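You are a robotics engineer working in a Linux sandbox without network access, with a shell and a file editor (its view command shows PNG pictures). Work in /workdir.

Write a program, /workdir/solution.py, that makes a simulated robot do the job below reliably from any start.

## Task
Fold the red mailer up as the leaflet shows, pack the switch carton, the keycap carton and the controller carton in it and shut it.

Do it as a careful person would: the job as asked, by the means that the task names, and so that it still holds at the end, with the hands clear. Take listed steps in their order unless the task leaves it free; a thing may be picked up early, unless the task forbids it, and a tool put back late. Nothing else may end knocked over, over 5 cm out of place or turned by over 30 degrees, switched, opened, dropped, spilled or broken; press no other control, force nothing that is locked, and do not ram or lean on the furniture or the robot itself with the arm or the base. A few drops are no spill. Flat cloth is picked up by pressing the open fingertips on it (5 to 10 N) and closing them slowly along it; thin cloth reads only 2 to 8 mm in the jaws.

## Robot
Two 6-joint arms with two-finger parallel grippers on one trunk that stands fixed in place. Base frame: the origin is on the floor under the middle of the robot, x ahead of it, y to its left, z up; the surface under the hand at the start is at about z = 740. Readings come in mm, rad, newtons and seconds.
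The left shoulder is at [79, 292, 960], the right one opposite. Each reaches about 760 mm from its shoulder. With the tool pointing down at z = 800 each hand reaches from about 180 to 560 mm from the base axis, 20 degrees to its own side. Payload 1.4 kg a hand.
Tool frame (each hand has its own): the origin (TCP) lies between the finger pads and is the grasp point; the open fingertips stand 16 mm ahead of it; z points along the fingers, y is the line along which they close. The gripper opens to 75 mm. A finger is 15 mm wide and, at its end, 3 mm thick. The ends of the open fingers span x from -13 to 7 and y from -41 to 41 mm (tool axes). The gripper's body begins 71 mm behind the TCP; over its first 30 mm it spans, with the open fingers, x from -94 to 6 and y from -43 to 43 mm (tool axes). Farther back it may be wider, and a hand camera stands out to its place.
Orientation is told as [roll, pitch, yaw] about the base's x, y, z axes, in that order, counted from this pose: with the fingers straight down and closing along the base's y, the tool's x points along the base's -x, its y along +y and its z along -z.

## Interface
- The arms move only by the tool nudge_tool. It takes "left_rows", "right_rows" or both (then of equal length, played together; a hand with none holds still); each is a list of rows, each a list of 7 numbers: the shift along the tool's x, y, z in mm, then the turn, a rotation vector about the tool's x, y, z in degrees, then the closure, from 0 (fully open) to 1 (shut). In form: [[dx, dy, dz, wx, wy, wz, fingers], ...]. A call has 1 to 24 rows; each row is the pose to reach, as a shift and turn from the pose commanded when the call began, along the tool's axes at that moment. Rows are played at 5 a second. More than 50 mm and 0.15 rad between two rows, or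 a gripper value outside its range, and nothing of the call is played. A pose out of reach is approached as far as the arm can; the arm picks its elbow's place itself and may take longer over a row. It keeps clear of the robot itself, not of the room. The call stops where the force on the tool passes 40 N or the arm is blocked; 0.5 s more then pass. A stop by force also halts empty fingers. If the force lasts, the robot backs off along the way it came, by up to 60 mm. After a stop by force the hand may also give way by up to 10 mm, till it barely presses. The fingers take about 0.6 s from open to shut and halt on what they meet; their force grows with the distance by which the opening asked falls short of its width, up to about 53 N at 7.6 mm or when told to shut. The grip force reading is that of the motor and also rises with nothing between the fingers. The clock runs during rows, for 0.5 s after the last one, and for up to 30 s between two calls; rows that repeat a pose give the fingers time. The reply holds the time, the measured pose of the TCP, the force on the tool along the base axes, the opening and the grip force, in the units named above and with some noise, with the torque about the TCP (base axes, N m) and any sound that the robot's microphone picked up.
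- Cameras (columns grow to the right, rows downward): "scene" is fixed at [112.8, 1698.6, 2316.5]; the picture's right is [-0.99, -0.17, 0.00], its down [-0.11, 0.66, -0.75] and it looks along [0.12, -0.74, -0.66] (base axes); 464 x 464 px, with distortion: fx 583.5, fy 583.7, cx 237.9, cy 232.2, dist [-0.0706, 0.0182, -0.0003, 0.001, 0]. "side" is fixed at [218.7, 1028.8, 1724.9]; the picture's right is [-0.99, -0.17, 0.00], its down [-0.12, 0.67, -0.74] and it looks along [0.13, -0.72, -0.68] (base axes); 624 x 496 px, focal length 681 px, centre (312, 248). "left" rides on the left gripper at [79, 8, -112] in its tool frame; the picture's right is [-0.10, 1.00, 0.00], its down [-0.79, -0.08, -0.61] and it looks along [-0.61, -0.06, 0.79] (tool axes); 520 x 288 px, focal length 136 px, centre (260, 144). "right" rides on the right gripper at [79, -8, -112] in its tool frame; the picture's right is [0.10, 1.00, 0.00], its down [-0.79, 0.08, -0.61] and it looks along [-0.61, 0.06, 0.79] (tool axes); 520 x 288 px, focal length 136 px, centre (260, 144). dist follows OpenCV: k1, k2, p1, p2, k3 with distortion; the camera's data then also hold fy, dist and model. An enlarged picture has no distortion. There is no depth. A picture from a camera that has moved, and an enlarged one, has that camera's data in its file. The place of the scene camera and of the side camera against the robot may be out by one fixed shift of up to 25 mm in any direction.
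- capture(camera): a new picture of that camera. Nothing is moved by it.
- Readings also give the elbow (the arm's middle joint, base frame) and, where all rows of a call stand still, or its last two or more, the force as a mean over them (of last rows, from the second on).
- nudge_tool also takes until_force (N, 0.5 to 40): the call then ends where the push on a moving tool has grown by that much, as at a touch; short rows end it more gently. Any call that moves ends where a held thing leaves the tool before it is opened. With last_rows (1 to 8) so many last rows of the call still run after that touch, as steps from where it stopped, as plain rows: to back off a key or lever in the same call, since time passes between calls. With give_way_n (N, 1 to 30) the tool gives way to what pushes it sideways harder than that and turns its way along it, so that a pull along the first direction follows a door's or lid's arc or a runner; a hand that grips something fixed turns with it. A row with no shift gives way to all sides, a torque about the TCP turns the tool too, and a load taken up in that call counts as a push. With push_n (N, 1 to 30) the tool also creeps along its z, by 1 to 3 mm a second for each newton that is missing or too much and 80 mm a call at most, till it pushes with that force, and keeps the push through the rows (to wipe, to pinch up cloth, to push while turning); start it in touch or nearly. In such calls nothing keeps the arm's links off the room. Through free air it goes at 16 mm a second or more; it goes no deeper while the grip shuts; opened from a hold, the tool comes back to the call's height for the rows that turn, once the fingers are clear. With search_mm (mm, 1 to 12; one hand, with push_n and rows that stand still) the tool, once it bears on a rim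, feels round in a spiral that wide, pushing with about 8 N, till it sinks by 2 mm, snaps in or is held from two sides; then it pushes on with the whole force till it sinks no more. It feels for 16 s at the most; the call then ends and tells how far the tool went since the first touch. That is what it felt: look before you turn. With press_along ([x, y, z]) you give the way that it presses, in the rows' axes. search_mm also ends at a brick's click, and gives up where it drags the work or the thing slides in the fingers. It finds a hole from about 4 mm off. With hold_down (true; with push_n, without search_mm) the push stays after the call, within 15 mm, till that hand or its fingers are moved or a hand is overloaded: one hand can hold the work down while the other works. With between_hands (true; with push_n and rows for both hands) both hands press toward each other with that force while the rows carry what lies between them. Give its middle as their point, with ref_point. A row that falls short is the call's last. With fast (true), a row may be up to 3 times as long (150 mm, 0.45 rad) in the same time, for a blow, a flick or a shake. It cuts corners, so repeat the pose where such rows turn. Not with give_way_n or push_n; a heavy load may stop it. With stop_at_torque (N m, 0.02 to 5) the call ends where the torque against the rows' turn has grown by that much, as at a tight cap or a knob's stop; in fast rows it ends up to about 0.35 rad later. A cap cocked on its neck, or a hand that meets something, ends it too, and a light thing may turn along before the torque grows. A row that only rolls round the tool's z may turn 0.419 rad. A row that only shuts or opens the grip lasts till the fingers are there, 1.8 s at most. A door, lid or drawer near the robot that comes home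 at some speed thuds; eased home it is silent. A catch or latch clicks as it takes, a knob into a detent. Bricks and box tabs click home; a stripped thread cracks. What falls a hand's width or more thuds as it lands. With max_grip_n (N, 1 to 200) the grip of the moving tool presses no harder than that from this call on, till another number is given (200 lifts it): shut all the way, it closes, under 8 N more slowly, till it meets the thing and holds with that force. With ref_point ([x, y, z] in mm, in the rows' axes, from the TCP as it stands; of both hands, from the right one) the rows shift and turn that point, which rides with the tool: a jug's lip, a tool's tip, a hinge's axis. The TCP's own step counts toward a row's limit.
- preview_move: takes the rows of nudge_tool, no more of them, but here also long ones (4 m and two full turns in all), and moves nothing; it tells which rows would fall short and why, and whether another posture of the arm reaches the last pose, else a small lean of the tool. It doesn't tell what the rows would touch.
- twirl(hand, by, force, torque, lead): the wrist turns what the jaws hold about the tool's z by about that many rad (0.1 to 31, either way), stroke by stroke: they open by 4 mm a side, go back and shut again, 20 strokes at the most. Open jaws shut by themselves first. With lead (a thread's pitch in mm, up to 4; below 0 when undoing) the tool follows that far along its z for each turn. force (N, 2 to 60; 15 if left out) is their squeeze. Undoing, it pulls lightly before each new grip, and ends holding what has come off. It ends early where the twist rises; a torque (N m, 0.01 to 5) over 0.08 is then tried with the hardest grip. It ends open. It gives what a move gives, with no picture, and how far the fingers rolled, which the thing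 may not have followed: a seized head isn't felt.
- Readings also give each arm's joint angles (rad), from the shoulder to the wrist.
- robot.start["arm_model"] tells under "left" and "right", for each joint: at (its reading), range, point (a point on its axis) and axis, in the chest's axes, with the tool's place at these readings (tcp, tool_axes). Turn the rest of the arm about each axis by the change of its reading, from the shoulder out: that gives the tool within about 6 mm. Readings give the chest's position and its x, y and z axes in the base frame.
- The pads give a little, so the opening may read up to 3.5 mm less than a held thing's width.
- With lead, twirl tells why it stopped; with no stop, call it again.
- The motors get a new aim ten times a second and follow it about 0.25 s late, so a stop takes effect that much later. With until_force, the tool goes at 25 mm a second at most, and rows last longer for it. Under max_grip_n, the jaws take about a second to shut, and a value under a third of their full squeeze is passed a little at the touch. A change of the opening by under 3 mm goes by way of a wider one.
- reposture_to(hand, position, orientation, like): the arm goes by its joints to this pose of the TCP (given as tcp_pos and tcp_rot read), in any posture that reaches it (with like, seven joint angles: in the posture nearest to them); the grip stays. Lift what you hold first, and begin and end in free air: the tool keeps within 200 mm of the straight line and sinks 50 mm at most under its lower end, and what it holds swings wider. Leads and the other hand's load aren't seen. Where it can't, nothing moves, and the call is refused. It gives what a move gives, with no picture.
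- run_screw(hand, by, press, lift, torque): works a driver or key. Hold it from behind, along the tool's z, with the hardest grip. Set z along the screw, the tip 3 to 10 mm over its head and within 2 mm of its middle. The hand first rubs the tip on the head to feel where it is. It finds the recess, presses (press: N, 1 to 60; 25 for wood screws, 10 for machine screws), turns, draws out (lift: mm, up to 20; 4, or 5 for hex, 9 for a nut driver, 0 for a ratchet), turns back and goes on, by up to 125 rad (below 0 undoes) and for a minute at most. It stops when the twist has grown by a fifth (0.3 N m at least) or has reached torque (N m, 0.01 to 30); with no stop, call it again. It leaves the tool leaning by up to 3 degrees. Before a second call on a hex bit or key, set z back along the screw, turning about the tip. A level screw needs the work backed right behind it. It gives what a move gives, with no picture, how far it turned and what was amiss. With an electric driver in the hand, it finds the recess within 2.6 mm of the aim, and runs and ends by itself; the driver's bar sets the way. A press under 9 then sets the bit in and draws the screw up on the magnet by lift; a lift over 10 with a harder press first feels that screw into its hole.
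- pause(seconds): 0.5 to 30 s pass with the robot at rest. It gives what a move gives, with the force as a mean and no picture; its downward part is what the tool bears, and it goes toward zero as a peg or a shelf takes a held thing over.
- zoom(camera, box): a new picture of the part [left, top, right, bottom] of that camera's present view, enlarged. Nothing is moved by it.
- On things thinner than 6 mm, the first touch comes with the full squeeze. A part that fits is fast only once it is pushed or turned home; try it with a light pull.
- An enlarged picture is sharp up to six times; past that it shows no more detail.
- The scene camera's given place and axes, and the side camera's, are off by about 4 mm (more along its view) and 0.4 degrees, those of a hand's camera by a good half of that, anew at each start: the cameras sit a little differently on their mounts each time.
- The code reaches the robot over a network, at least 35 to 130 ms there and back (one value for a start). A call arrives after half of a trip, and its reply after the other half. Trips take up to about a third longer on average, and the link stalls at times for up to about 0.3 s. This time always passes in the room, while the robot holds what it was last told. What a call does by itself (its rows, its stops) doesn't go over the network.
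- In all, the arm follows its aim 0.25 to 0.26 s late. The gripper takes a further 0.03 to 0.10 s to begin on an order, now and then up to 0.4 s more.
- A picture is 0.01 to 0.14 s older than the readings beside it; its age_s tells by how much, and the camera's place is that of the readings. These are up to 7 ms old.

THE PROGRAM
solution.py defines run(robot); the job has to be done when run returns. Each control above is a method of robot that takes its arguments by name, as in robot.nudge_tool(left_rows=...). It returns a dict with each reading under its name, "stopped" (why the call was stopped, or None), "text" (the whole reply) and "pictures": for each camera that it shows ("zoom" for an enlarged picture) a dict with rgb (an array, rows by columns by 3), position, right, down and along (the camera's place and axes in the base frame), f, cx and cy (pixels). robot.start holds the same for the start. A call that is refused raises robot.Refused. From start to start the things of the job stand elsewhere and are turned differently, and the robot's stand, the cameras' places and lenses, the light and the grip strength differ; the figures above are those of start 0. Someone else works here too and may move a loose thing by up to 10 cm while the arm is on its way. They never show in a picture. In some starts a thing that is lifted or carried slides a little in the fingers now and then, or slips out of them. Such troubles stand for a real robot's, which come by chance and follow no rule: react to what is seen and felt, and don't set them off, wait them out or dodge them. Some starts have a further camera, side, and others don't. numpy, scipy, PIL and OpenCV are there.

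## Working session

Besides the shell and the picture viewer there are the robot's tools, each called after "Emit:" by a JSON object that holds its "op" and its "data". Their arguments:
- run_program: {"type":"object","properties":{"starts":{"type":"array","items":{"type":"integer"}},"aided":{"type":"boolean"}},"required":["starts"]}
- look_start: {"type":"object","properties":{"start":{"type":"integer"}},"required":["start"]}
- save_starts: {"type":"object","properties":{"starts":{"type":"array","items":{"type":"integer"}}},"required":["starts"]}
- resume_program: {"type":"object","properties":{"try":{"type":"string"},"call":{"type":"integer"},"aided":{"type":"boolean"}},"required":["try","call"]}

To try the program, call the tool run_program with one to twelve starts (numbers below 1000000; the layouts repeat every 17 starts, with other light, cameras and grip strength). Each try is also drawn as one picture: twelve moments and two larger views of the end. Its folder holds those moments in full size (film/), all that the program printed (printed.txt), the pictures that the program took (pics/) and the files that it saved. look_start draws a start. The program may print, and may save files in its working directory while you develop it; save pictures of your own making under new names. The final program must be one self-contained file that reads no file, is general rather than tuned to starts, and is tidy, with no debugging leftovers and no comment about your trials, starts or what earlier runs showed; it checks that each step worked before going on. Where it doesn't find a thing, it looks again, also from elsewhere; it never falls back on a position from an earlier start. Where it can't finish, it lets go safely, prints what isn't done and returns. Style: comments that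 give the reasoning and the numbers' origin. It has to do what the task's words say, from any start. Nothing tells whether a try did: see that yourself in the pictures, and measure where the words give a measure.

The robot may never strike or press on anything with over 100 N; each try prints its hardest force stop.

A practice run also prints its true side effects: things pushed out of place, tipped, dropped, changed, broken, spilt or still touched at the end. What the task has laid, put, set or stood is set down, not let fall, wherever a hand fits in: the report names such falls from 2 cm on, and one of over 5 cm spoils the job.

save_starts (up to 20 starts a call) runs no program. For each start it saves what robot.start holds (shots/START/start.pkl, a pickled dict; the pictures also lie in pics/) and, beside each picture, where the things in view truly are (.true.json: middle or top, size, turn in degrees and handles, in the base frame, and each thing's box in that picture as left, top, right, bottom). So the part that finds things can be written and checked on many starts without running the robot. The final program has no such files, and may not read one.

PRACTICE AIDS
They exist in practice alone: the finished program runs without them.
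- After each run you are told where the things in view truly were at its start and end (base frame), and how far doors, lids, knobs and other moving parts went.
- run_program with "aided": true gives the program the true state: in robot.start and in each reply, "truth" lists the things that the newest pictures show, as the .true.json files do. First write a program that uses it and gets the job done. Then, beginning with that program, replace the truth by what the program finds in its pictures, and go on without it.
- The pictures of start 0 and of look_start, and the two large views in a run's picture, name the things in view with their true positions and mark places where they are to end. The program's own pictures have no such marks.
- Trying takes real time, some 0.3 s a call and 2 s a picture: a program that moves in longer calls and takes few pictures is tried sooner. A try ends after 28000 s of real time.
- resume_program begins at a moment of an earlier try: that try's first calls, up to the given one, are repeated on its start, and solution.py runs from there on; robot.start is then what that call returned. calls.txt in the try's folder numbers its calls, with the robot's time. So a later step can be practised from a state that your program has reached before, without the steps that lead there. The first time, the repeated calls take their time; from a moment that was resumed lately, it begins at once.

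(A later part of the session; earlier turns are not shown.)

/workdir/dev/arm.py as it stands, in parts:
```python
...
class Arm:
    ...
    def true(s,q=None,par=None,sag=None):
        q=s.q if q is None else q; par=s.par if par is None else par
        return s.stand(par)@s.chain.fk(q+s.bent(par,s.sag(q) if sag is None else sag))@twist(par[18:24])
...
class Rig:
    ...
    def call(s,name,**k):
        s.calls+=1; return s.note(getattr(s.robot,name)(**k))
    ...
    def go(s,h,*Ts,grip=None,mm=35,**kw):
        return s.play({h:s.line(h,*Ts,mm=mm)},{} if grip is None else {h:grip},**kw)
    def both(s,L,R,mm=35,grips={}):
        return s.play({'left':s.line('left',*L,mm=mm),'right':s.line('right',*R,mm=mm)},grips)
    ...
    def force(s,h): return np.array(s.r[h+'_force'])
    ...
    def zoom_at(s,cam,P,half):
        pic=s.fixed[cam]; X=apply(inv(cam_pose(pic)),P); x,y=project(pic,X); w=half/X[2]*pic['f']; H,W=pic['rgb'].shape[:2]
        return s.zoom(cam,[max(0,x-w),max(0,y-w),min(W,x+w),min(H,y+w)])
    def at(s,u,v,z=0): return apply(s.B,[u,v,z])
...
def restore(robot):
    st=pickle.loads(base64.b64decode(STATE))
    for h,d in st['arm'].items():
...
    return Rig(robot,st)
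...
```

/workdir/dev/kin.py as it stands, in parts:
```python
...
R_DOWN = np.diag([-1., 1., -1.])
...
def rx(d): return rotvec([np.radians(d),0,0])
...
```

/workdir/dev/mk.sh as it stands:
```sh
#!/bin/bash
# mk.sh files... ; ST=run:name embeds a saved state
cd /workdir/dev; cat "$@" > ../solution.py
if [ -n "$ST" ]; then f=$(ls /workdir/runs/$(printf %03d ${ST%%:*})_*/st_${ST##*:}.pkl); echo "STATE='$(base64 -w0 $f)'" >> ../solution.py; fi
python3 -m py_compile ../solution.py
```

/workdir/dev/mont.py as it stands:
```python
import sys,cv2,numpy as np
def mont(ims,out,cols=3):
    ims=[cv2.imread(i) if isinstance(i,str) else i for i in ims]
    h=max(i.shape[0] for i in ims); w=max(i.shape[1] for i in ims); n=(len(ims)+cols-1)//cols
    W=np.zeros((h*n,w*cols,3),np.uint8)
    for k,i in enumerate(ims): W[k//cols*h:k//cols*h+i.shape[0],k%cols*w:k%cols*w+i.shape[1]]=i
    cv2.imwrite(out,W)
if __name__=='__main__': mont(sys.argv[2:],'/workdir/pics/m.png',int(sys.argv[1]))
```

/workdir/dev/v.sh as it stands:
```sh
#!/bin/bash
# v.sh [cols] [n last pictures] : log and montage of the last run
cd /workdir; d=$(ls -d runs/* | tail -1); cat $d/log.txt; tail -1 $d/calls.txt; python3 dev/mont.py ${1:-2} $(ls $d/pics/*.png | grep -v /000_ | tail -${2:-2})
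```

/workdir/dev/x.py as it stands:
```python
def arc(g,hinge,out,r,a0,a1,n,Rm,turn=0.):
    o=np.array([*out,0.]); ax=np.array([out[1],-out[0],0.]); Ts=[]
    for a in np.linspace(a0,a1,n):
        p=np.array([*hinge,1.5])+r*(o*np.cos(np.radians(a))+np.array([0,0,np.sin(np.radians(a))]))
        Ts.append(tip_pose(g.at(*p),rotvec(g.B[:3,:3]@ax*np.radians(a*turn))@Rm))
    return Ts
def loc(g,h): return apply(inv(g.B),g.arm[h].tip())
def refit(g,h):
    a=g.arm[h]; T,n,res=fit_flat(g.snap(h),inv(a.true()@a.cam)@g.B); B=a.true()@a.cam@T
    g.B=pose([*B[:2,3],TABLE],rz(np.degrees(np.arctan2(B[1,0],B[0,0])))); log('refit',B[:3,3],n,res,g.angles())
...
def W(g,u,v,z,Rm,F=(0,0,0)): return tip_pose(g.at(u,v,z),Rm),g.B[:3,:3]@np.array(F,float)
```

```bash
/workdir/dev/v.sh 4 4
```

```text
4 0 -2 [80.0, -106.9, 0.6] F [-0.2, 3.4, -2.1]  | 348 25 741 y-88 t0
6 0 -2 [82.1, -102.8, 0.9] F [-0.6, 4.7, -1.5]  | 350 24 741 y-87 t0
6 0 0 [82.8, -102.5, 1.1] F [-0.7, 4.5, 0.3]  | 351 24 741 y-86 t0
6 1 0.5 [83.0, -102.3, 1.7] F [-0.7, 4.4, 1.2]  | 351 24 741 y-86 t0
6 2 1 [82.2, -100.4, 3.5] F [-0.7, 4.0, 1.5] front=1 | 352 24 741 y-86 t0
6 4 1.5 [72.1, -80.3, 14.6] F [-0.3, 1.1, -0.2] front=1 | 352 24 741 y-86 t0
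6 6 2 [67.7, -75.4, 18.9] F [0.2, 0.4, 0.1] front=1 | 352 24 741 y-86 t0
6 10 2 [68.2, -75.4, 22.6] F [0.2, 0.3, 0.4] front=1 | 352 24 741 y-86 t0
55 70.9 s nudge_tool
```

View /workdir/pics/m.png

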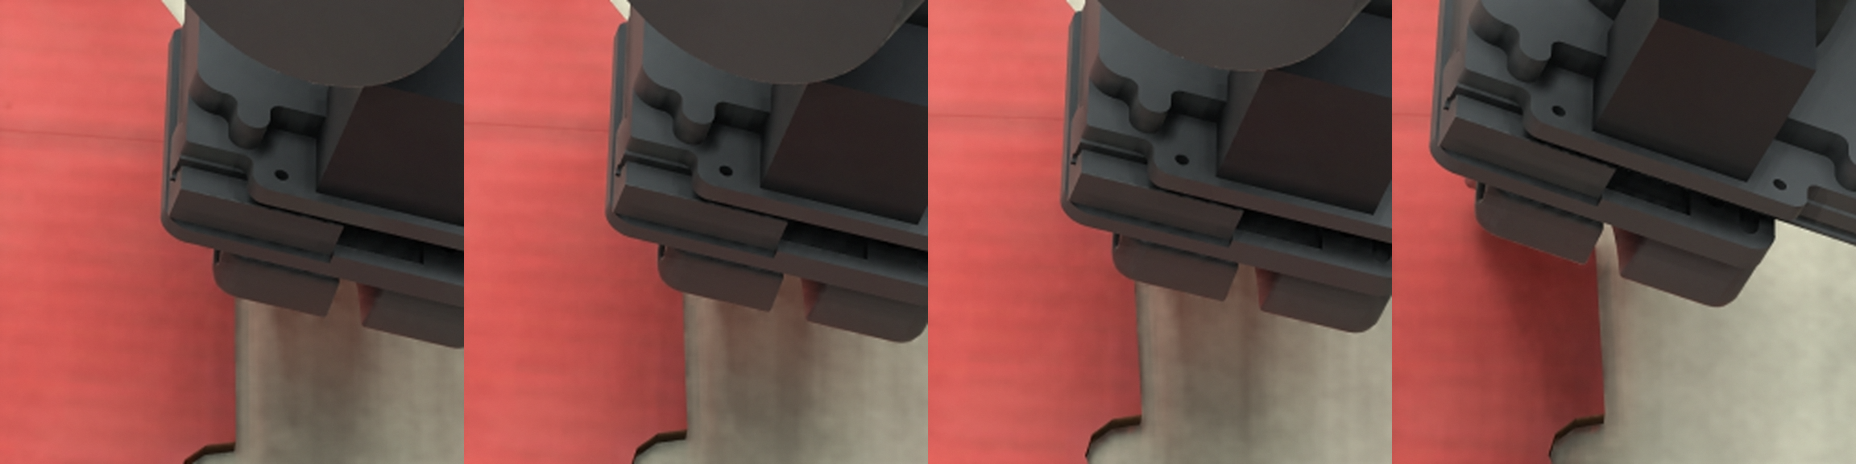

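```bash
cd /workdir/dev; cat > e9.py <<'EOF'
def run(robot):
    g=restore(robot)
    hl=rx(-25)@R_DOWN; hr=rx(20)@R_DOWN
    g.both([W(g,-20,25,30,hl),W(g,-20,25,8,hl),W(g,-20,25,3,hl,(0,0,-22))],[W(g,150,25,40,hr),W(g,150,25,8,hr)])
    g.zoom_at('side',g.at(190,0,0),120)
    for u0,z in((130,3),(240,0)):
        g.go('right',W(g,u0,25,12,hr),W(g,u0,25,z,hr,(0,0,-5)))
        g.go('right',W(g,u0+45,25,z,hr,(2,0,-5)),mm=5); st(g,'right','slide',g.force('right'))
        g.call('pause',seconds=2); st(g,'right','slide',g.force('right'))
        g.go('right',W(g,loc(g,'right')[0],25,15,hr))
    for lean,N in((10,8),(25,8),(0,8)):
        Rm=rx(lean)@R_DOWN
        g.go('right',W(g,235,25,40,Rm)); refit(g,'right')
        g.go('right',W(g,222,25,6,Rm),W(g,221,25,0,Rm,(0,0,-1)))
        g.go('right',W(g,216,25,0,Rm,(-2,0,-1)),W(g,216,25,0,Rm,(-N,0,-1))); st(g,'right',lean,'edge')
        for z in(3,8,16,28):
            g.go('right',W(g,216-z*z/240,25,z,Rm,(-N,0,1-N*z/120))); st(g,'right',z)
        g.zoom_at('side',g.at(190,0,0),80)
        g.go('right',W(g,235,25,40,Rm)); st(g,'right','off')
EOF
ST=9:cal ./mk.sh kin.py model.py arm.py x.py e9.py
```

```text
(no output)
```

Emit:
{"op": "resume_program", "data": {"try": "009_start3", "call": 33, "aided": true}}

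```text
start 3: the program ran to its end; ended at 94 s after 40 calls; force stops 0; side effects: spares box is still touched; picture: runs/014_start3/film.png
truly, at the start (base frame, mm): red mailer middle [313.0, 25.0, 741.0], turned -89.0 degrees; switch carton middle [493.0, 246.0, 749.0], turned -125.0 degrees; red mailer inside top [317.0, 25.0, 743.0], turned -89.0 degrees; keycap carton middle [352.0, -318.0, 748.0], turned -103.0 degrees; controller carton middle [471.0, -212.0, 748.0], turned -173.0 degrees; red mailer right inner wall middle [317.0, -161.0, 741.0], turned to -0.0 degrees (shut 90.0, open 0.0); red mailer right wall top middle [316.0, -130.0, 741.0], turned to -0.0 degrees (shut 90.0, open 0.0); red mailer right outer wall middle [316.0, -97.0, 741.0], turned to -0.0 degrees (shut 90.0, open 0.0); red mailer right back ear middle [394.0, -85.0, 741.0], turned to 0.0 degrees (shut 90.0, open 0.0); red mailer right front ear middle [236.0, -89.0, 741.0], turned to -0.0 degrees (shut 90.0, open 0.0); red mailer left front ear middle [231.0, 135.0, 741.0], turned to -0.0 degrees (shut 90.0, open 0.0); red mailer front wall middle [232.0, 23.0, 741.0], turned to 0.0 degrees (shut 90.0, open 0.0); red mailer right lid wing middle [475.0, -74.0, 741.0], turned to 0.0 degrees (shut 90.0, open 0.0); red mailer left outer wall middle [309.0, 147.0, 741.0], turned to -0.0 degrees (shut 90.0, open 0.0); red mailer left wall top middle [309.0, 180.0, 741.0], turned to -0.0 degrees (shut 90.0, open 0.0); red mailer left inner wall middle [308.0, 211.0, 741.0], turned to -0.0 degrees (shut 90.0, open 0.0)
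truly, at the end (base frame, mm): red mailer middle [313.0, 25.0, 741.0], turned -89.0 degrees; switch carton middle [493.0, 246.0, 749.0], turned -125.0 degrees; red mailer inside top [317.0, 25.0, 743.0], turned -89.0 degrees; keycap carton middle [352.0, -318.0, 748.0], turned -103.0 degrees; controller carton middle [471.0, -212.0, 748.0], turned -173.0 degrees; red mailer back wall middle [393.0, 27.0, 741.0], turned to 0.0 degrees (shut 90.0, open 0.0); red mailer right inner wall middle [317.0, -161.0, 742.0], turned to 0.2 degrees (shut 90.0, open 0.0); red mailer left outer wall middle [309.0, 147.0, 742.0], turned to 0.0 degrees (shut 90.0, open 0.0); red mailer right wall top middle [317.0, -130.0, 742.0], turned to 0.1 degrees (shut 90.0, open 0.0); red mailer left back ear middle [389.0, 139.0, 742.0], turned to 0.0 degrees (shut 90.0, open 0.0); red mailer front wall middle [232.0, 23.0, 742.0], turned to 0.0 degrees (shut 90.0, open 0.0); red mailer right outer wall middle [316.0, -97.0, 741.0], turned to 0.0 degrees (shut 90.0, open 0.0); red mailer left wall top middle [309.0, 180.0, 742.0], turned to -0.0 degrees (shut 90.0, open 0.0); red mailer left front ear middle [231.0, 135.0, 742.0], turned to 0.0 degrees (shut 90.0, open 0.0); red mailer lid middle [472.0, 29.0, 742.0], turned to -0.0 degrees (shut 90.0, open 0.0); red mailer right back ear middle [395.0, -85.0, 742.0], turned to 0.0 degrees (shut 90.0, open 0.0)
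truly, parts that move: red mailer right inner wall turns from 90 (shut) to 0 (open) degrees: -0 at the start, -0.1 to 13 on the way, 0.2 at the end; red mailer right wall top turns from 90 (shut) to 0 (open) degrees: -0 at the start, -0.3 to 13.4 on the way, 0.1 at the end; red mailer right outer wall turns from 90 (shut) to 0 (open) degrees: -0 at the start, -0 to 2.7 on the way, 0 at the end; red mailer right back ear turns from 90 (shut) to 0 (open) degrees: 0 at the start, 0 to 0 on the way, 0 at the end; red mailer right front ear turns from 90 (shut) to 0 (open) degrees: -0 at the start, -0 to -0 on the way, -0 at the end; red mailer left front ear turns from 90 (shut) to 0 (open) degrees: -0 at the start, -0 to -0 on the way, 0 at the end; red mailer front wall turns from 90 (shut) to 0 (open) degrees: 0 at the start, 0 to 0 on the way, 0 at the end; red mailer right lid wing turns from 90 (shut) to 0 (open) degrees: 0 at the start, 0 to 0 on the way, 0 at the end
```

```bash
/workdir/dev/v.sh 3 6
```

```text
slide [0.5, 2.3, 3.0] [171.0, 25.9, 3.0] F [3.4, -0.0, -4.1]  | 313 25 741 y-89 t0
slide [-0.1, 1.9, 4.0] [171.6, 25.6, 2.9] F [3.3, 0.0, -4.1]  | 313 25 741 y-89 t0
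slide [-3.0, 4.3, 6.6] [277.7, 25.9, 0.2] F [3.9, -0.1, -3.8]  | 313 25 741 y-89 t0
slide [-0.9, 4.0, 5.1] [277.7, 25.5, 0.3] F [3.9, -0.0, -3.9]  | 313 25 741 y-89 t0
refit [316.0, 24.1, 740.2] 299 0.05  | 313 25 741 y-89 t0
10 edge [212.3, 24.7, 1.0] F [-7.2, 0.1, -1.2]  | 313 25 741 y-89 t0
3 [212.3, 25.3, 3.9] F [-7.2, 0.1, 0.5] outerR=0 topR=0 | 313 25 741 y-89 t0
8 [211.9, 25.2, 8.7] F [-7.2, 0.1, 0.4] innerR=1 outerR=1 topR=2 | 313 25 741 y-89 t0
16 [210.6, 25.1, 17.4] F [-7.2, 0.0, -0.4] innerR=5 outerR=2 topR=5 | 313 25 741 y-89 t0
28 [182.5, 28.6, 34.3] F [-2.0, 0.2, -0.3]  | 313 25 741 y-89 t0
off [236.0, 26.2, 39.1] F [-0.1, -0.1, 0.5]  | 313 25 741 y-89 t0
refit [315.3, 24.5, 739.7] 375 0.06  | 313 25 741 y-89 t0
25 edge [212.3, 25.7, 2.3] F [-7.1, -0.1, -1.5]  | 313 25 741 y-89 t0
3 [212.2, 24.5, 4.4] F [-6.9, 0.1, 0.8] innerR=0 topR=0 | 313 25 741 y-89 t0
8 [190.0, 24.2, 18.8] F [-1.5, 0.1, 0.5] innerR=1 outerR=0 topR=1 | 313 25 741 y-89 t0
16 [186.2, 25.5, 27.7] F [-0.3, -0.1, 0.4] innerR=1 outerR=0 topR=1 | 313 25 741 y-89 t0
28 [183.8, 25.2, 38.1] F [0.1, 0.1, 0.5] innerR=1 outerR=0 topR=1 | 313 25 741 y-89 t0
off [233.7, 25.2, 40.3] F [0.4, 0.0, -0.0] innerR=1 outerR=0 topR=1 | 313 25 741 y-89 t0
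refit [315.5, 25.0, 738.9] 272 0.08 innerR=1 outerR=0 topR=1 | 313 25 741 y-89 t0
0 edge [214.2, 25.2, 0.5] F [-7.6, 0.1, -1.3] innerR=1 outerR=0 topR=1 | 313 25 741 y-89 t0
3 [213.4, 25.5, 6.1] F [-7.7, 0.1, -1.4] innerR=4 topR=4 | 313 25 741 y-89 t0
8 [212.7, 25.4, 9.4] F [-7.6, 0.1, -0.4] innerR=5 outerR=0 topR=5 | 313 25 741 y-89 t0
16 [211.5, 25.7, 17.2] F [-7.5, 0.0, -0.8] innerR=7 outerR=1 topR=8 | 313 25 741 y-89 t0
28 [207.3, 24.9, 28.2] F [-7.2, -0.0, -0.7] innerR=13 outerR=2 topR=13 | 313 25 741 y-89 t0
off [236.1, 24.1, 39.3] F [-0.2, 0.1, 0.4]  | 313 25 741 y-89 t0
73 93.6 s nudge_tool
```

```bash
cd /workdir; ls; ls dev; cat dev/kin.py dev/model.py
```

```text
__pycache__
dev
ortho0.py
pics
runs
shots
solution.py
start0
a10.py
a11.py
a2.py
a3.py
a4.py
a5.py
a6.py
a7.py
a8.py
a9.py
arm.py
e1.py
e2.py
e3.py
e4.py
e5.py
e6.py
e7.py
e8.py
e9.py
kin.py
mk.sh
model.py
mont.py
off.py
rob.py
v.sh
x.py
import numpy as np, cv2, pickle, time
from scipy.spatial.transform import Rotation as Rot
R_DOWN = np.diag([-1., 1., -1.])
def rotvec(v): return cv2.Rodrigues(np.asarray(v, float))[0]
def logrot(R): return Rot.from_matrix(R).as_rotvec()
def rx(d): return rotvec([np.radians(d),0,0])
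def ry(d): return rotvec([0,np.radians(d),0])
def rz(d): return rotvec([0,0,np.radians(d)])
def unit(v):
    v=np.asarray(v,float); return v/np.linalg.norm(v)
def pose(p=(0,0,0),R=np.eye(3)):
    T=np.eye(4); T[:3,:3]=R; T[:3,3]=p; return T
def inv(T):
    return pose(-T[:3,:3].T@T[:3,3],T[:3,:3].T)
def apply(T,P): return np.asarray(P,float)@T[:3,:3].T+T[:3,3]
def from_rpy(r): return Rot.from_euler('xyz',r).as_matrix()@R_DOWN
def to_rpy(R): return Rot.from_matrix(R@R_DOWN).as_euler('xyz')
def blend(A,B,s):
    return pose(A[:3,3]*(1-s)+B[:3,3]*s, A[:3,:3]@rotvec(s*logrot(A[:3,:3].T@B[:3,:3])))
def axes(z,y):
    z=unit(z); y=unit(np.asarray(y,float)-z*np.dot(y,z)); return np.c_[np.cross(y,z),y,z]
JOINTS=[0,1,3,4,5,6]
class Chain:
    def __init__(s,m,chest):
        s.at=np.array(m['at'])[JOINTS]; s.rng=np.array(m['range'])[JOINTS]
        s.pt=np.array(m['point'])[JOINTS]+chest; s.ax=np.array([unit(a) for a in np.array(m['axis'])[JOINTS]])
        s.T0=pose(np.array(m['tcp'])+chest,Rot.from_matrix(np.array(m['tool_axes']).T).as_matrix())
    def fk(s,q,full=False):
        R=np.eye(3); t=np.zeros(3); P=np.zeros((6,3)); A=np.zeros((6,3))
        for i in range(6):
            P[i]=R@s.pt[i]+t; A[i]=R@s.ax[i]
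            R=R@rotvec(s.ax[i]*(q[i]-s.at[i])); t=P[i]-R@s.pt[i]
        T=pose(t,R)@s.T0
        if not full: return T
        return T,np.r_[np.cross(A,T[:3,3]-P).T,A.T],P
    def ik(s,T,q=None,margin=0.0,n=40):
        q=np.array(s.at if q is None else q,float); W=np.array([1,1,1,200,200,200.])
        for _ in range(n):
            F,J,_p=s.fk(q,True)
            e=np.r_[T[:3,3]-F[:3,3],logrot(T[:3,:3]@F[:3,:3].T)]*W
            if np.linalg.norm(e)<.05: break
            J=J*W[:,None]
            d=np.linalg.solve(J.T@J+25*np.eye(6),J.T@e)
            q=np.clip(q+d*min(1,.4/np.abs(d).max()),s.rng[:,0]+margin,s.rng[:,1]-margin)
        return q,np.linalg.norm(e)
CARD=3.0
def mirrored(half): return half+[(-u,v) for u,v in half[::-1]]
def flipped(pts,su,sv=1):
    out=[(u*su,v*sv) for u,v in pts]; return out if su*sv>0 else out[::-1]
EAR=[(90,55),(133,55),(137.4,59.3),(137.4,91.7),(112.8,105.9),(90,107.4)]
PANELS={'base':(None,None,None,mirrored([(93,-51.5),(93,51.5)])),
 'front':('base',(0,-51.5),(0,-1),mirrored([(0,-98.6),(5.6,-100),(9.6,-104),(11,-109.4),(90,-109.4),(90,-51.5)])),
 'back':('base',(0,51.5),(0,1),mirrored([(90,51.5),(90,110)])),
 'lid':('back',(0,110),(0,1),mirrored([(82.3,110),(82.3,209.6)])),
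 'tuck':('lid',(0,209.6),(0,1),mirrored([(77.3,209.6),(77.3,240),(75.6,248.3),(70.8,255.3),(63.8,259.9),(55.5,261.6)]))}
for _s,_u in(('R',1),('L',-1)):
    PANELS['outer'+_s]=('base',(93*_u,0),(_u,0),flipped([(93,-51.5),(99,-53),(151.3,-53),(151.3,53),(99,53),(93,51.5)],_u))
    PANELS['top'+_s]=('outer'+_s,(151.3*_u,0),(_u,0),flipped([(151.3,-48.9),(158.1,-48.7),(158.1,48.7),(151.3,48.9)],_u))
    PANELS['inner'+_s]=('top'+_s,(158.1*_u,0),(_u,0),flipped([(158.1,-48.7),(214,-45.5),(214,45.5),(158.1,48.7)],_u))
    PANELS['fear'+_s]=('front',(90*_u,0),(_u,0),flipped(EAR,_u,-1))
    PANELS['bear'+_s]=('back',(90*_u,0),(_u,0),flipped(EAR,_u))
    PANELS['wing'+_s]=('lid',(82.3*_u,0),(_u,0),flipped([(82.3,113.4),(90.4,114.2),(97.5,117.3),(104.9,122.4),(115,132.1),(123,142.5),(131,155),(131,186),(82.3,203.2)],_u))
def panel_poses(angles):
    out={}
    for n,(par,at,d,_) in PANELS.items():
        if par is None: out[n]=np.eye(4); continue
        R=rotvec(np.array([d[1],-d[0],0])*np.radians(angles.get(n,0.))); p=np.array([*at,CARD/2])
        out[n]=out[par]@pose(p-R@p,R)
    return out
def flat_outline(step=3.):
    polys=[np.array(p[3],'f4') for p in PANELS.values()]; P=[];N=[]
    for pl in polys:
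        for a,b in zip(pl,np.roll(pl,-1,0)):
            L=np.linalg.norm(b-a)
            if L<3: continue
            t=(b-a)/L; nrm=np.array([t[1],-t[0]]); k=max(1,int(L/step))
            for i in range(k):
                p=a+t*L*(i+.5)/k
                if all(cv2.pointPolygonTest(o,tuple(map(float,p+nrm*d)),False)<0 for o in polys for d in(1,3,5,7)):
                    P.append([*p,CARD]);N.append([*nrm,0])
    return np.array(P),np.array(N)
OUT_P,OUT_N=flat_outline()
def cam_pose(pic): return pose(pic['position'],Rot.from_matrix(np.c_[pic['right'],pic['down'],pic['along']]).as_matrix())
def project(pic,X):
    z=np.maximum(X[...,2],1e-3); x=X[...,0]/z; y=X[...,1]/z
    if 'dist' in pic:
        k1,k2,p1,p2,k3=pic['dist']; r=np.minimum(x*x+y*y,1.5); k=1+r*(k1+r*(k2+r*k3))
        x,y=x*k+2*p1*x*y+p2*(r+2*x*x),y*k+p1*(r+2*y*y)+2*p2*x*y
    return np.stack([x*pic['f']+pic['cx']-.5,y*pic.get('fy',pic['f'])+pic['cy']-.5],-1)
def sample(img,xy):
    return cv2.remap(img,xy[...,0].astype('f4'),xy[...,1].astype('f4'),cv2.INTER_LINEAR,borderMode=cv2.BORDER_CONSTANT,borderValue=0)
def fit_flat(pic,T,reach=(30,30,20,12,8,5,3,2,2,2)):
    """T: blank in camera"""
    rgb=pic['rgb'].astype('f4'); H,W=rgb.shape[:2]
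    red=rgb[...,0]-rgb[...,1]; lum=rgb[...,1]
    isred=(red>.35*rgb[...,0])&(red>15)&(rgb[...,2]>.6*lum); top=np.median(red[isred]) if isred.any() else 50; gr=np.median(lum[isred])
    for w in reach:
        X=apply(T,OUT_P); xy=project(pic,X); t=np.cross(OUT_N,[0,0,1])
        tt=project(pic,apply(T,OUT_P+t))-xy; nn=project(pic,apply(T,OUT_P+OUT_N))-xy
        n=np.c_[tt[:,1],-tt[:,0]]; n/=np.linalg.norm(n,axis=1)[:,None]+1e-9; n*=np.sign((n*nn).sum(1))[:,None]
        ok=(X[:,2]>20)&(xy[:,0]>3)&(xy[:,0]<W-4)&(xy[:,1]>3)&(xy[:,1]<H-4)
        s=np.arange(-w-6,w+8.1,.5); L=xy[:,None]+s[None,:,None]*n[:,None]
        a=sample(red,L); l=sample(lum,L)
        k=np.arange(12,len(s)-16)
        gdt=a[:,k-2]+a[:,k-1]-a[:,k+1]-a[:,k+2]
        good=(a[:,k-6]>.6*top)&(a[:,k+6]<.45*top)&(np.maximum(l[:,k+8],l[:,k+15])>gr*1.15)
        sc=np.where(good,gdt,0)*(1-.5*np.abs(s[k])/w); j=sc.argmax(1); I=np.arange(len(j))
        ok&=sc[I,j]>.25*top
        jj=np.clip(j[:,None]+np.arange(-3,4),0,len(k)-1); gw=np.maximum(gdt[I[:,None],jj]-.3*gdt[I,j][:,None],0)
        d=(gw*s[k][jj]).sum(1)/(gw.sum(1)+1e-9)
        if ok.sum()<20: return T,0,99
        X=X[ok];n=n[ok];d=d[ok]; c=X.mean(0)
        g3=np.c_[n*pic['f']/X[:,2:],-(n*X[:,:2]).sum(1)*pic['f']/X[:,2]**2]
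        J=np.c_[g3,np.cross(X-c,g3)]; x=np.zeros(6); pr=np.diag([1,1,1,200**2,200**2,200**2])*(.002*w*w)
        for sg in(w,w/2,w/4,w/6):
            wt=1/(1+((d-J@x)/sg)**2); x=np.linalg.solve(J.T@(J*wt[:,None])+pr,J.T@(wt*d))
        R=rotvec(x[3:]); T=pose(c+x[:3]-R@c,R)@T
    return T,int(ok.sum()),float(np.median(np.abs(d-J@x)))
```

```bash
cd /workdir; cat dev/arm.py dev/x.py dev/e9.py dev/mk.sh dev/v.sh dev/off.py
```

```text
import base64
HANDS=('left','right'); TABLE=740.
TIP=np.array([1.,0,16]); APEX=np.array([7.3,38.6,13.])
STICK=np.array([.003,.0065,.005,.004,.004,.004])
SPRING=np.array([80,80,80,10,10,10.])
LASH_TORQUE=np.array([1,1,1,.05,.03,.01])
PAR_MEAN=np.r_[np.zeros(6),[0,.001,0,.006,.006,0],[0,0,0,.001,.001,.001],np.zeros(12)]
PAR_SIGMA=np.r_[np.radians([.5,.7,.7,1.4,1.4,1.4]),[.0005,.001,.001,.004,.004,.003],[.001]*6,[.7]*3,np.radians([.25]*3),[2.]*3,np.radians([.7,.7,.2])]
def log(*a):
    with open('log.txt','a') as f: print(*[np.round(x,1).tolist() if isinstance(x,np.ndarray) else (round(float(x),2) if isinstance(x,float) else x) for x in a],file=f)
def rec(**k):
    with open('rec.pkl','ab') as f: pickle.dump(k,f)
def twist(x): return pose(x[:3],rotvec(x[3:]))
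def gap(A,B): return np.r_[A[:3,3]-B[:3,3],logrot(A[:3,:3]@B[:3,:3].T)]
def tip_pose(p,R): return pose(np.asarray(p,float)-R@TIP,R)
class Arm:
    def __init__(s,name,start):
        s.name=name; s.chain=Chain(start['arm_model'][name],np.array(start['chest position']))
        s.cmd=pose(start[name+'_tcp_pos'],from_rpy(start[name+'_tcp_rot'])); s.aim=s.cmd; s.grip=0.
        s.q=s.chain.at.copy(); s.qaim=s.q.copy(); s.side=np.zeros(6); s.trim=np.zeros(6); s.push=np.zeros(3); s.qcmd=s.q.copy()
        s.cam=inv(s.cmd)@cam_pose(start['pictures'][name]); s.par=PAR_MEAN.copy()
    def sag(s,q):
        F,J,P=s.chain.fk(q,True); com=[(P[1]+P[2])/2,(P[2]+P[3])/2,P[4],(P[5]*2+F[:3,3])/3]
        return np.array([sum(m*np.cross(c-P[i],[0,0,-.00981])@J[3:,i] for c,m,f in zip(com,(1.5,1,.8,.9),(1,2,3,5)) if f>=i) for i in range(6)])
    def bent(s,par,sag): return par[:6]+par[6:12]*sag+par[12:18]*np.tanh(sag/LASH_TORQUE)
    def stand(s,par): return pose(s.chain.pt[0])@twist(par[24:])@pose(-s.chain.pt[0])
    def true(s,q=None,par=None,sag=None):
        q=s.q if q is None else q; par=s.par if par is None else par
        return s.stand(par)@s.chain.fk(q+s.bent(par,s.sag(q) if sag is None else sag))@twist(par[18:24])
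    def joints(s,T,q,margin=0.):
        qt,e=s.chain.ik(inv(s.stand(s.par))@T@inv(twist(s.par[18:24])),q+s.par[:6],margin)
        return qt-s.bent(s.par,s.sag(qt)),e
    def give(s,q):
        F,J,_=s.chain.fk(q,True); return (J[:3]+np.cross(J[3:].T,F[:3,:3]@TIP).T).T/1000/SPRING[:,None]
    def command(s,T,F):
        q,e=s.joints(T,s.qaim)
        if e>2: log('  unreachable',s.name,e,q,T[:3,3]); raise RuntimeError('unreachable')
        qc=q+s.give(q)@F
        s.side=np.clip(s.side+(q-s.qaim)/.004,-1,1); s.qaim=q; s.aim=T; s.push=F; s.qcmd=qc+STICK*s.side+s.trim
        return s.chain.fk(s.qcmd)
    def felt(s):
        w=np.array([.2,.2,.2,1,1,1])*SPRING/10
        return np.linalg.lstsq(s.give(s.q)*w[:,None],(s.qcmd-s.q-STICK*s.side)*w,rcond=None)[0]
    def tip(s): return apply(s.true(),TIP)
class Rig:
    def __init__(s,robot,state=None):
        s.robot=robot; s.truth={}; s.calls=0; s.views=[]
        if state: s.__dict__.update(state)
        else: s.arm={h:Arm(h,robot.start) for h in HANDS}; s.fixed={c:p for c,p in robot.start['pictures'].items() if c not in HANDS}
        s.note(robot.start)
    def save(s,name):
        st={k:v for k,v in s.__dict__.items() if k not in('robot','r')}
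        st['arm']={h:{k:(v.__dict__ if k=='chain' else v) for k,v in a.__dict__.items()} for h,a in s.arm.items()}
        st['fixed']={c:{**p,'rgb':np.zeros(p['rgb'].shape[:2]+(0,))} for c,p in s.fixed.items()}
        pickle.dump(st,open('st_%s.pkl'%name,'wb')); log('== saved',name,'call',s.calls,'t',s.r['t'])
    def call(s,name,**k):
        s.calls+=1; return s.note(getattr(s.robot,name)(**k))
    def note(s,r):
        for e in r.get('truth',[]): s.truth[e['name'].replace('red mailer ','')]=e
        s.fresh=[e['name'].replace('red mailer ','') for e in r.get('truth',[])]
        if 'left_tcp_pos' in r:
            s.r=r
            for h,a in s.arm.items(): a.q=np.array(r[h+'_joint angles'])[JOINTS]
        return r
    def angles(s):
        m=s.truth['red mailer']
        return ' '.join('%s=%d'%(SHORT.get(k,k),s.truth[k]['now']) for k in sorted(s.fresh) if 'now' in s.truth[k] and abs(s.truth[k]['now'])>.5)+' | %d %d %d y%d t%s'%(*m['centre'],m['yaw'],m.get('tilt'))
    def play(s,paths,grips={},**kw):
        n=max(len(p) for p in paths.values())
        for first in range(0,n,24):
            args={}
            for h,p in paths.items():
                a=s.arm[h]; I=inv(a.cmd); a.grip=grips.get(h,a.grip); rows=[]
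                for i in range(first,min(n,first+24)):
                    a.cmd=a.command(*p[min(i,len(p)-1)]); D=I@a.cmd
                    rows.append([*map(float,D[:3,3]),*map(float,np.degrees(logrot(D[:3,:3]))),float(a.grip)])
                args[h+'_rows']=rows
            r=s.call('nudge_tool',**args,**kw)
            rec(kind='move',aim={h:a.aim for h,a in s.arm.items()},true={h:a.true() for h,a in s.arm.items()},r={k:v for k,v in r.items() if k not in('pictures','text')})
            extra=[l for l in r['text'].split('\n') if not l.startswith(('left_','right_','chest','t:')) and 'joints allow' not in l]
            if r['stopped'] or extra: log('  !!',r['stopped'],extra)
            if r['stopped']: return r
            if 'out of reach' in r['text']: raise RuntimeError('short')
        return r
    def line(s,h,*Ts,mm=35,rad=.11):
        out=[]; A,F=s.arm[h].aim,s.arm[h].push
        for B in Ts:
            B,G=B if isinstance(B,tuple) else (B,np.zeros(3)); G=np.asarray(G,float); dF=np.linalg.norm(G-F)
            d=gap(A,B); n=int(max(1,np.ceil(np.linalg.norm(d[:3])/mm+dF/4),np.ceil(np.linalg.norm(d[3:])/rad+dF/5)))
            out+=[(blend(A,B,k),F+(G-F)*k) for k in np.arange(1,n+1)/n]; A,F=B,G
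        return out
    def go(s,h,*Ts,grip=None,mm=35,**kw):
        return s.play({h:s.line(h,*Ts,mm=mm)},{} if grip is None else {h:grip},**kw)
    def both(s,L,R,mm=35,grips={}):
        return s.play({'left':s.line('left',*L,mm=mm),'right':s.line('right',*R,mm=mm)},grips)
    def err(s,h): return s.arm[h].tip()-apply(s.arm[h].aim,TIP)
    def force(s,h): return np.array(s.r[h+'_force'])
    def snap(s,cam): return s.call('capture',camera=cam)['pictures'][cam]
    def zoom(s,cam,box): return s.call('zoom',camera=cam,box=[float(b) for b in box])['pictures']['zoom']
    def zoom_at(s,cam,P,half):
        pic=s.fixed[cam]; X=apply(inv(cam_pose(pic)),P); x,y=project(pic,X); w=half/X[2]*pic['f']; H,W=pic['rgb'].shape[:2]
        return s.zoom(cam,[max(0,x-w),max(0,y-w),min(W,x+w),min(H,y+w)])
    def at(s,u,v,z=0): return apply(s.B,[u,v,z])
SHORT={'front wall':'front','back wall':'back','tuck flap':'tuck'}
for _w,_s in(('left','L'),('right','R')):
    for _a,_b in(('outer wall','outer'),('wall top','top'),('inner wall','inner'),('front ear','fear'),('back ear','bear'),('lid wing','wing')): SHORT[_w+' '+_a]=_b+_s
def restore(robot):
    st=pickle.loads(base64.b64decode(STATE))
    for h,d in st['arm'].items():
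        a=Arm.__new__(Arm); a.push=np.zeros(3); a.qcmd=d['q']; a.__dict__.update(d); a.chain=Chain.__new__(Chain); a.chain.__dict__.update(d['chain']); st['arm'][h]=a
    return Rig(robot,st)
def find_tips(g,h):
    a=g.arm[h]; pic=g.zoom(h,[205,105,315,165]); R=cv2.GaussianBlur(pic['rgb'][...,0].astype('f4'),(0,0),1)
    seen=[]; I=inv(a.cam)
    for sg in(-1,1):
        x,y=project(pic,apply(I,APEX*[1,sg,1])).astype(int); x0,y0=max(0,x-45),max(0,y-45)
        w=R[y0:y+60,x0:x+45]; dark=w<(np.median(w[:12])+np.percentile(w[-30:],15))/2
        n,lab,stats,_=cv2.connectedComponentsWithStats(dark.astype('u1')); k=1+stats[1:,4].argmax(); ys,xs=np.nonzero(lab==k)
        top=ys<=ys.min()+3; seen.append([xs[top].mean()+x0,ys.min()+y0-.5])
    from scipy.optimize import least_squares
    o=least_squares(lambda d:(project(pic,apply(I,APEX*np.array([[1,-1,1],[1,1,1]])+d))-seen).ravel(),np.zeros(3))
    log('tips',h,o.x,o.fun); a.cam=pose(-o.x)@a.cam
def solve_calibration(g):
    from scipy.optimize import least_squares
    B0=g.B; n=len(PAR_MEAN)
    def unpack(x): return {'left':PAR_MEAN+x[:n]*PAR_SIGMA,'right':PAR_MEAN+x[n:2*n]*PAR_SIGMA},B0@pose([*x[-3:-1],0],rz(x[-1]))
    def res(x):
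        par,B=unpack(x); out=[x[:-3]]
        for h,q,sag,T in g.views:
            out.append(gap(g.arm[h].true(q,par[h],sag),B@T@inv(g.arm[h].cam))*[2,2,2,500,500,500])
        return np.concatenate(out)
    o=least_squares(res,np.zeros(2*n+3),max_nfev=4); par,g.B=unpack(o.x)
    for h in HANDS: g.arm[h].par=par[h]; g.arm[h].aim=g.arm[h].true(g.arm[h].qaim)
    log('calib',o.fun[2*n:].reshape(-1,6).std(0),g.B[:3,3],np.degrees(logrot(g.B[:3,:3]))[2]); rec(kind='calib',x=o.x)
def view(g,h):
    a=g.arm[h]; pic=g.snap(h); T,n,res=fit_flat(pic,inv(a.true()@a.cam)@g.B)
    if n>100 and res<.2: g.views.append((h,a.q.copy(),a.sag(a.q),inv(T)))
    else: log('bad view',h,n,res)
    return inv(T)@inv(a.cam)
def calibrate(g):
    c=g.B[:3,3]
    for h,sg in(('right',-1),('left',1)):
        o='left' if h=='right' else 'right'
        g.go(o,pose([300,-330*sg,900],R_DOWN))
        for k,(dx,dy,z,yaw,pitch,roll) in enumerate([(40,40,110,20,0,0),(0,0,70,80,-15,0),(-40,20,80,70,0,-25),(30,90,70,40,-30,10),(100,140,70,0,0,25),(100,50,90,-15,-15,-20),(80,40,70,60,-25,15)]):
            T=pose(c+[dx,dy*sg,z],rz(-sg*yaw)@ry(pitch)@rx(-sg*roll)@R_DOWN); g.go(h,T,T)
            if k==0: find_tips(g,h)
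            view(g,h)
    solve_calibration(g)
def arc(g,hinge,out,r,a0,a1,n,Rm,turn=0.):
    o=np.array([*out,0.]); ax=np.array([out[1],-out[0],0.]); Ts=[]
    for a in np.linspace(a0,a1,n):
        p=np.array([*hinge,1.5])+r*(o*np.cos(np.radians(a))+np.array([0,0,np.sin(np.radians(a))]))
        Ts.append(tip_pose(g.at(*p),rotvec(g.B[:3,:3]@ax*np.radians(a*turn))@Rm))
    return Ts
def loc(g,h): return apply(inv(g.B),g.arm[h].tip())
def refit(g,h):
    a=g.arm[h]; T,n,res=fit_flat(g.snap(h),inv(a.true()@a.cam)@g.B); B=a.true()@a.cam@T
    g.B=pose([*B[:2,3],TABLE],rz(np.degrees(np.arctan2(B[1,0],B[0,0])))); log('refit',B[:3,3],n,res,g.angles())
def st(g,h,*a): log(*a,loc(g,h),'F',g.B[:3,:3].T@g.arm[h].felt(),g.angles())
def W(g,u,v,z,Rm,F=(0,0,0)): return tip_pose(g.at(u,v,z),Rm),g.B[:3,:3]@np.array(F,float)
def run(robot):
    g=restore(robot)
    hl=rx(-25)@R_DOWN; hr=rx(20)@R_DOWN
    g.both([W(g,-20,25,30,hl),W(g,-20,25,8,hl),W(g,-20,25,3,hl,(0,0,-22))],[W(g,150,25,40,hr),W(g,150,25,8,hr)])
    g.zoom_at('side',g.at(190,0,0),120)
    for u0,z in((130,3),(240,0)):
        g.go('right',W(g,u0,25,12,hr),W(g,u0,25,z,hr,(0,0,-5)))
        g.go('right',W(g,u0+45,25,z,hr,(2,0,-5)),mm=5); st(g,'right','slide',g.force('right'))
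        g.call('pause',seconds=2); st(g,'right','slide',g.force('right'))
        g.go('right',W(g,loc(g,'right')[0],25,15,hr))
    for lean,N in((10,8),(25,8),(0,8)):
        Rm=rx(lean)@R_DOWN
        g.go('right',W(g,235,25,40,Rm)); refit(g,'right')
        g.go('right',W(g,222,25,6,Rm),W(g,221,25,0,Rm,(0,0,-1)))
        g.go('right',W(g,216,25,0,Rm,(-2,0,-1)),W(g,216,25,0,Rm,(-N,0,-1))); st(g,'right',lean,'edge')
        for z in(3,8,16,28):
            g.go('right',W(g,216-z*z/240,25,z,Rm,(-N,0,1-N*z/120))); st(g,'right',z)
        g.zoom_at('side',g.at(190,0,0),80)
        g.go('right',W(g,235,25,40,Rm)); st(g,'right','off')
#!/bin/bash
# mk.sh files... ; ST=run:name embeds a saved state
cd /workdir/dev; cat "$@" > ../solution.py
if [ -n "$ST" ]; then f=$(ls /workdir/runs/$(printf %03d ${ST%%:*})_*/st_${ST##*:}.pkl); echo "STATE='$(base64 -w0 $f)'" >> ../solution.py; fi
python3 -m py_compile ../solution.py
#!/bin/bash
# v.sh [cols] [n last pictures] : log and montage of the last run
cd /workdir; d=$(ls -d runs/* | tail -1); cat $d/log.txt; tail -1 $d/calls.txt; python3 dev/mont.py ${1:-2} $(ls $d/pics/*.png | grep -v /000_ | tail -${2:-2})
import sys,glob,os; sys.path.insert(0,'/workdir/dev')
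from mont import mont
def use(*fs):
    g=sys._getframe(1).f_globals
    for f in fs: exec(compile(open('/workdir/dev/'+f).read(),f,'exec'),g)
def rundir(n=None):
    return sorted(glob.glob('/workdir/runs/*'))[-1] if n is None else glob.glob('/workdir/runs/%03d_*'%n)[0]
def recs(n=None):
    import pickle
    out=[]
    with open(rundir(n)+'/rec.pkl','rb') as f:
        while True:
            try: out.append(pickle.load(f))
            except EOFError: return out
```

View /workdir/start0/pics/000_side.png

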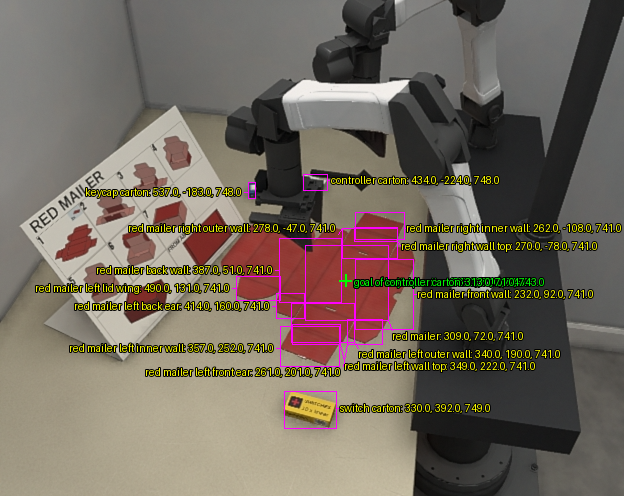

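```bash
cd /workdir; ls pics runs; cat dev/mont.py; python3 -c "
import json,glob
f=sorted(glob.glob('shots/3/pics/*.true.json'))
print(f)
d=json.load(open(f[-1]))
for e in d: print(e)
"
```

```text
pics:
leaf.png
m.png
m0.png
m12.png
m6.png
ortho.png

runs:
002_start1
003_start2
004_start1
005_start3
006_start3
007_start3
008_start3
009_start3
010_start3
011_start3
012_start3
013_start3
014_start3
import sys,cv2,numpy as np
def mont(ims,out,cols=3):
    ims=[cv2.imread(i) if isinstance(i,str) else i for i in ims]
    h=max(i.shape[0] for i in ims); w=max(i.shape[1] for i in ims); n=(len(ims)+cols-1)//cols
    W=np.zeros((h*n,w*cols,3),np.uint8)
    for k,i in enumerate(ims): W[k//cols*h:k//cols*h+i.shape[0],k%cols*w:k%cols*w+i.shape[1]]=i
    cv2.imwrite(out,W)
if __name__=='__main__': mont(sys.argv[2:],'/workdir/pics/m.png',int(sys.argv[1]))
['shots/3/pics/000_left.true.json', 'shots/3/pics/000_right.true.json', 'shots/3/pics/000_scene.true.json', 'shots/3/pics/000_side.true.json']
time_s
things
```

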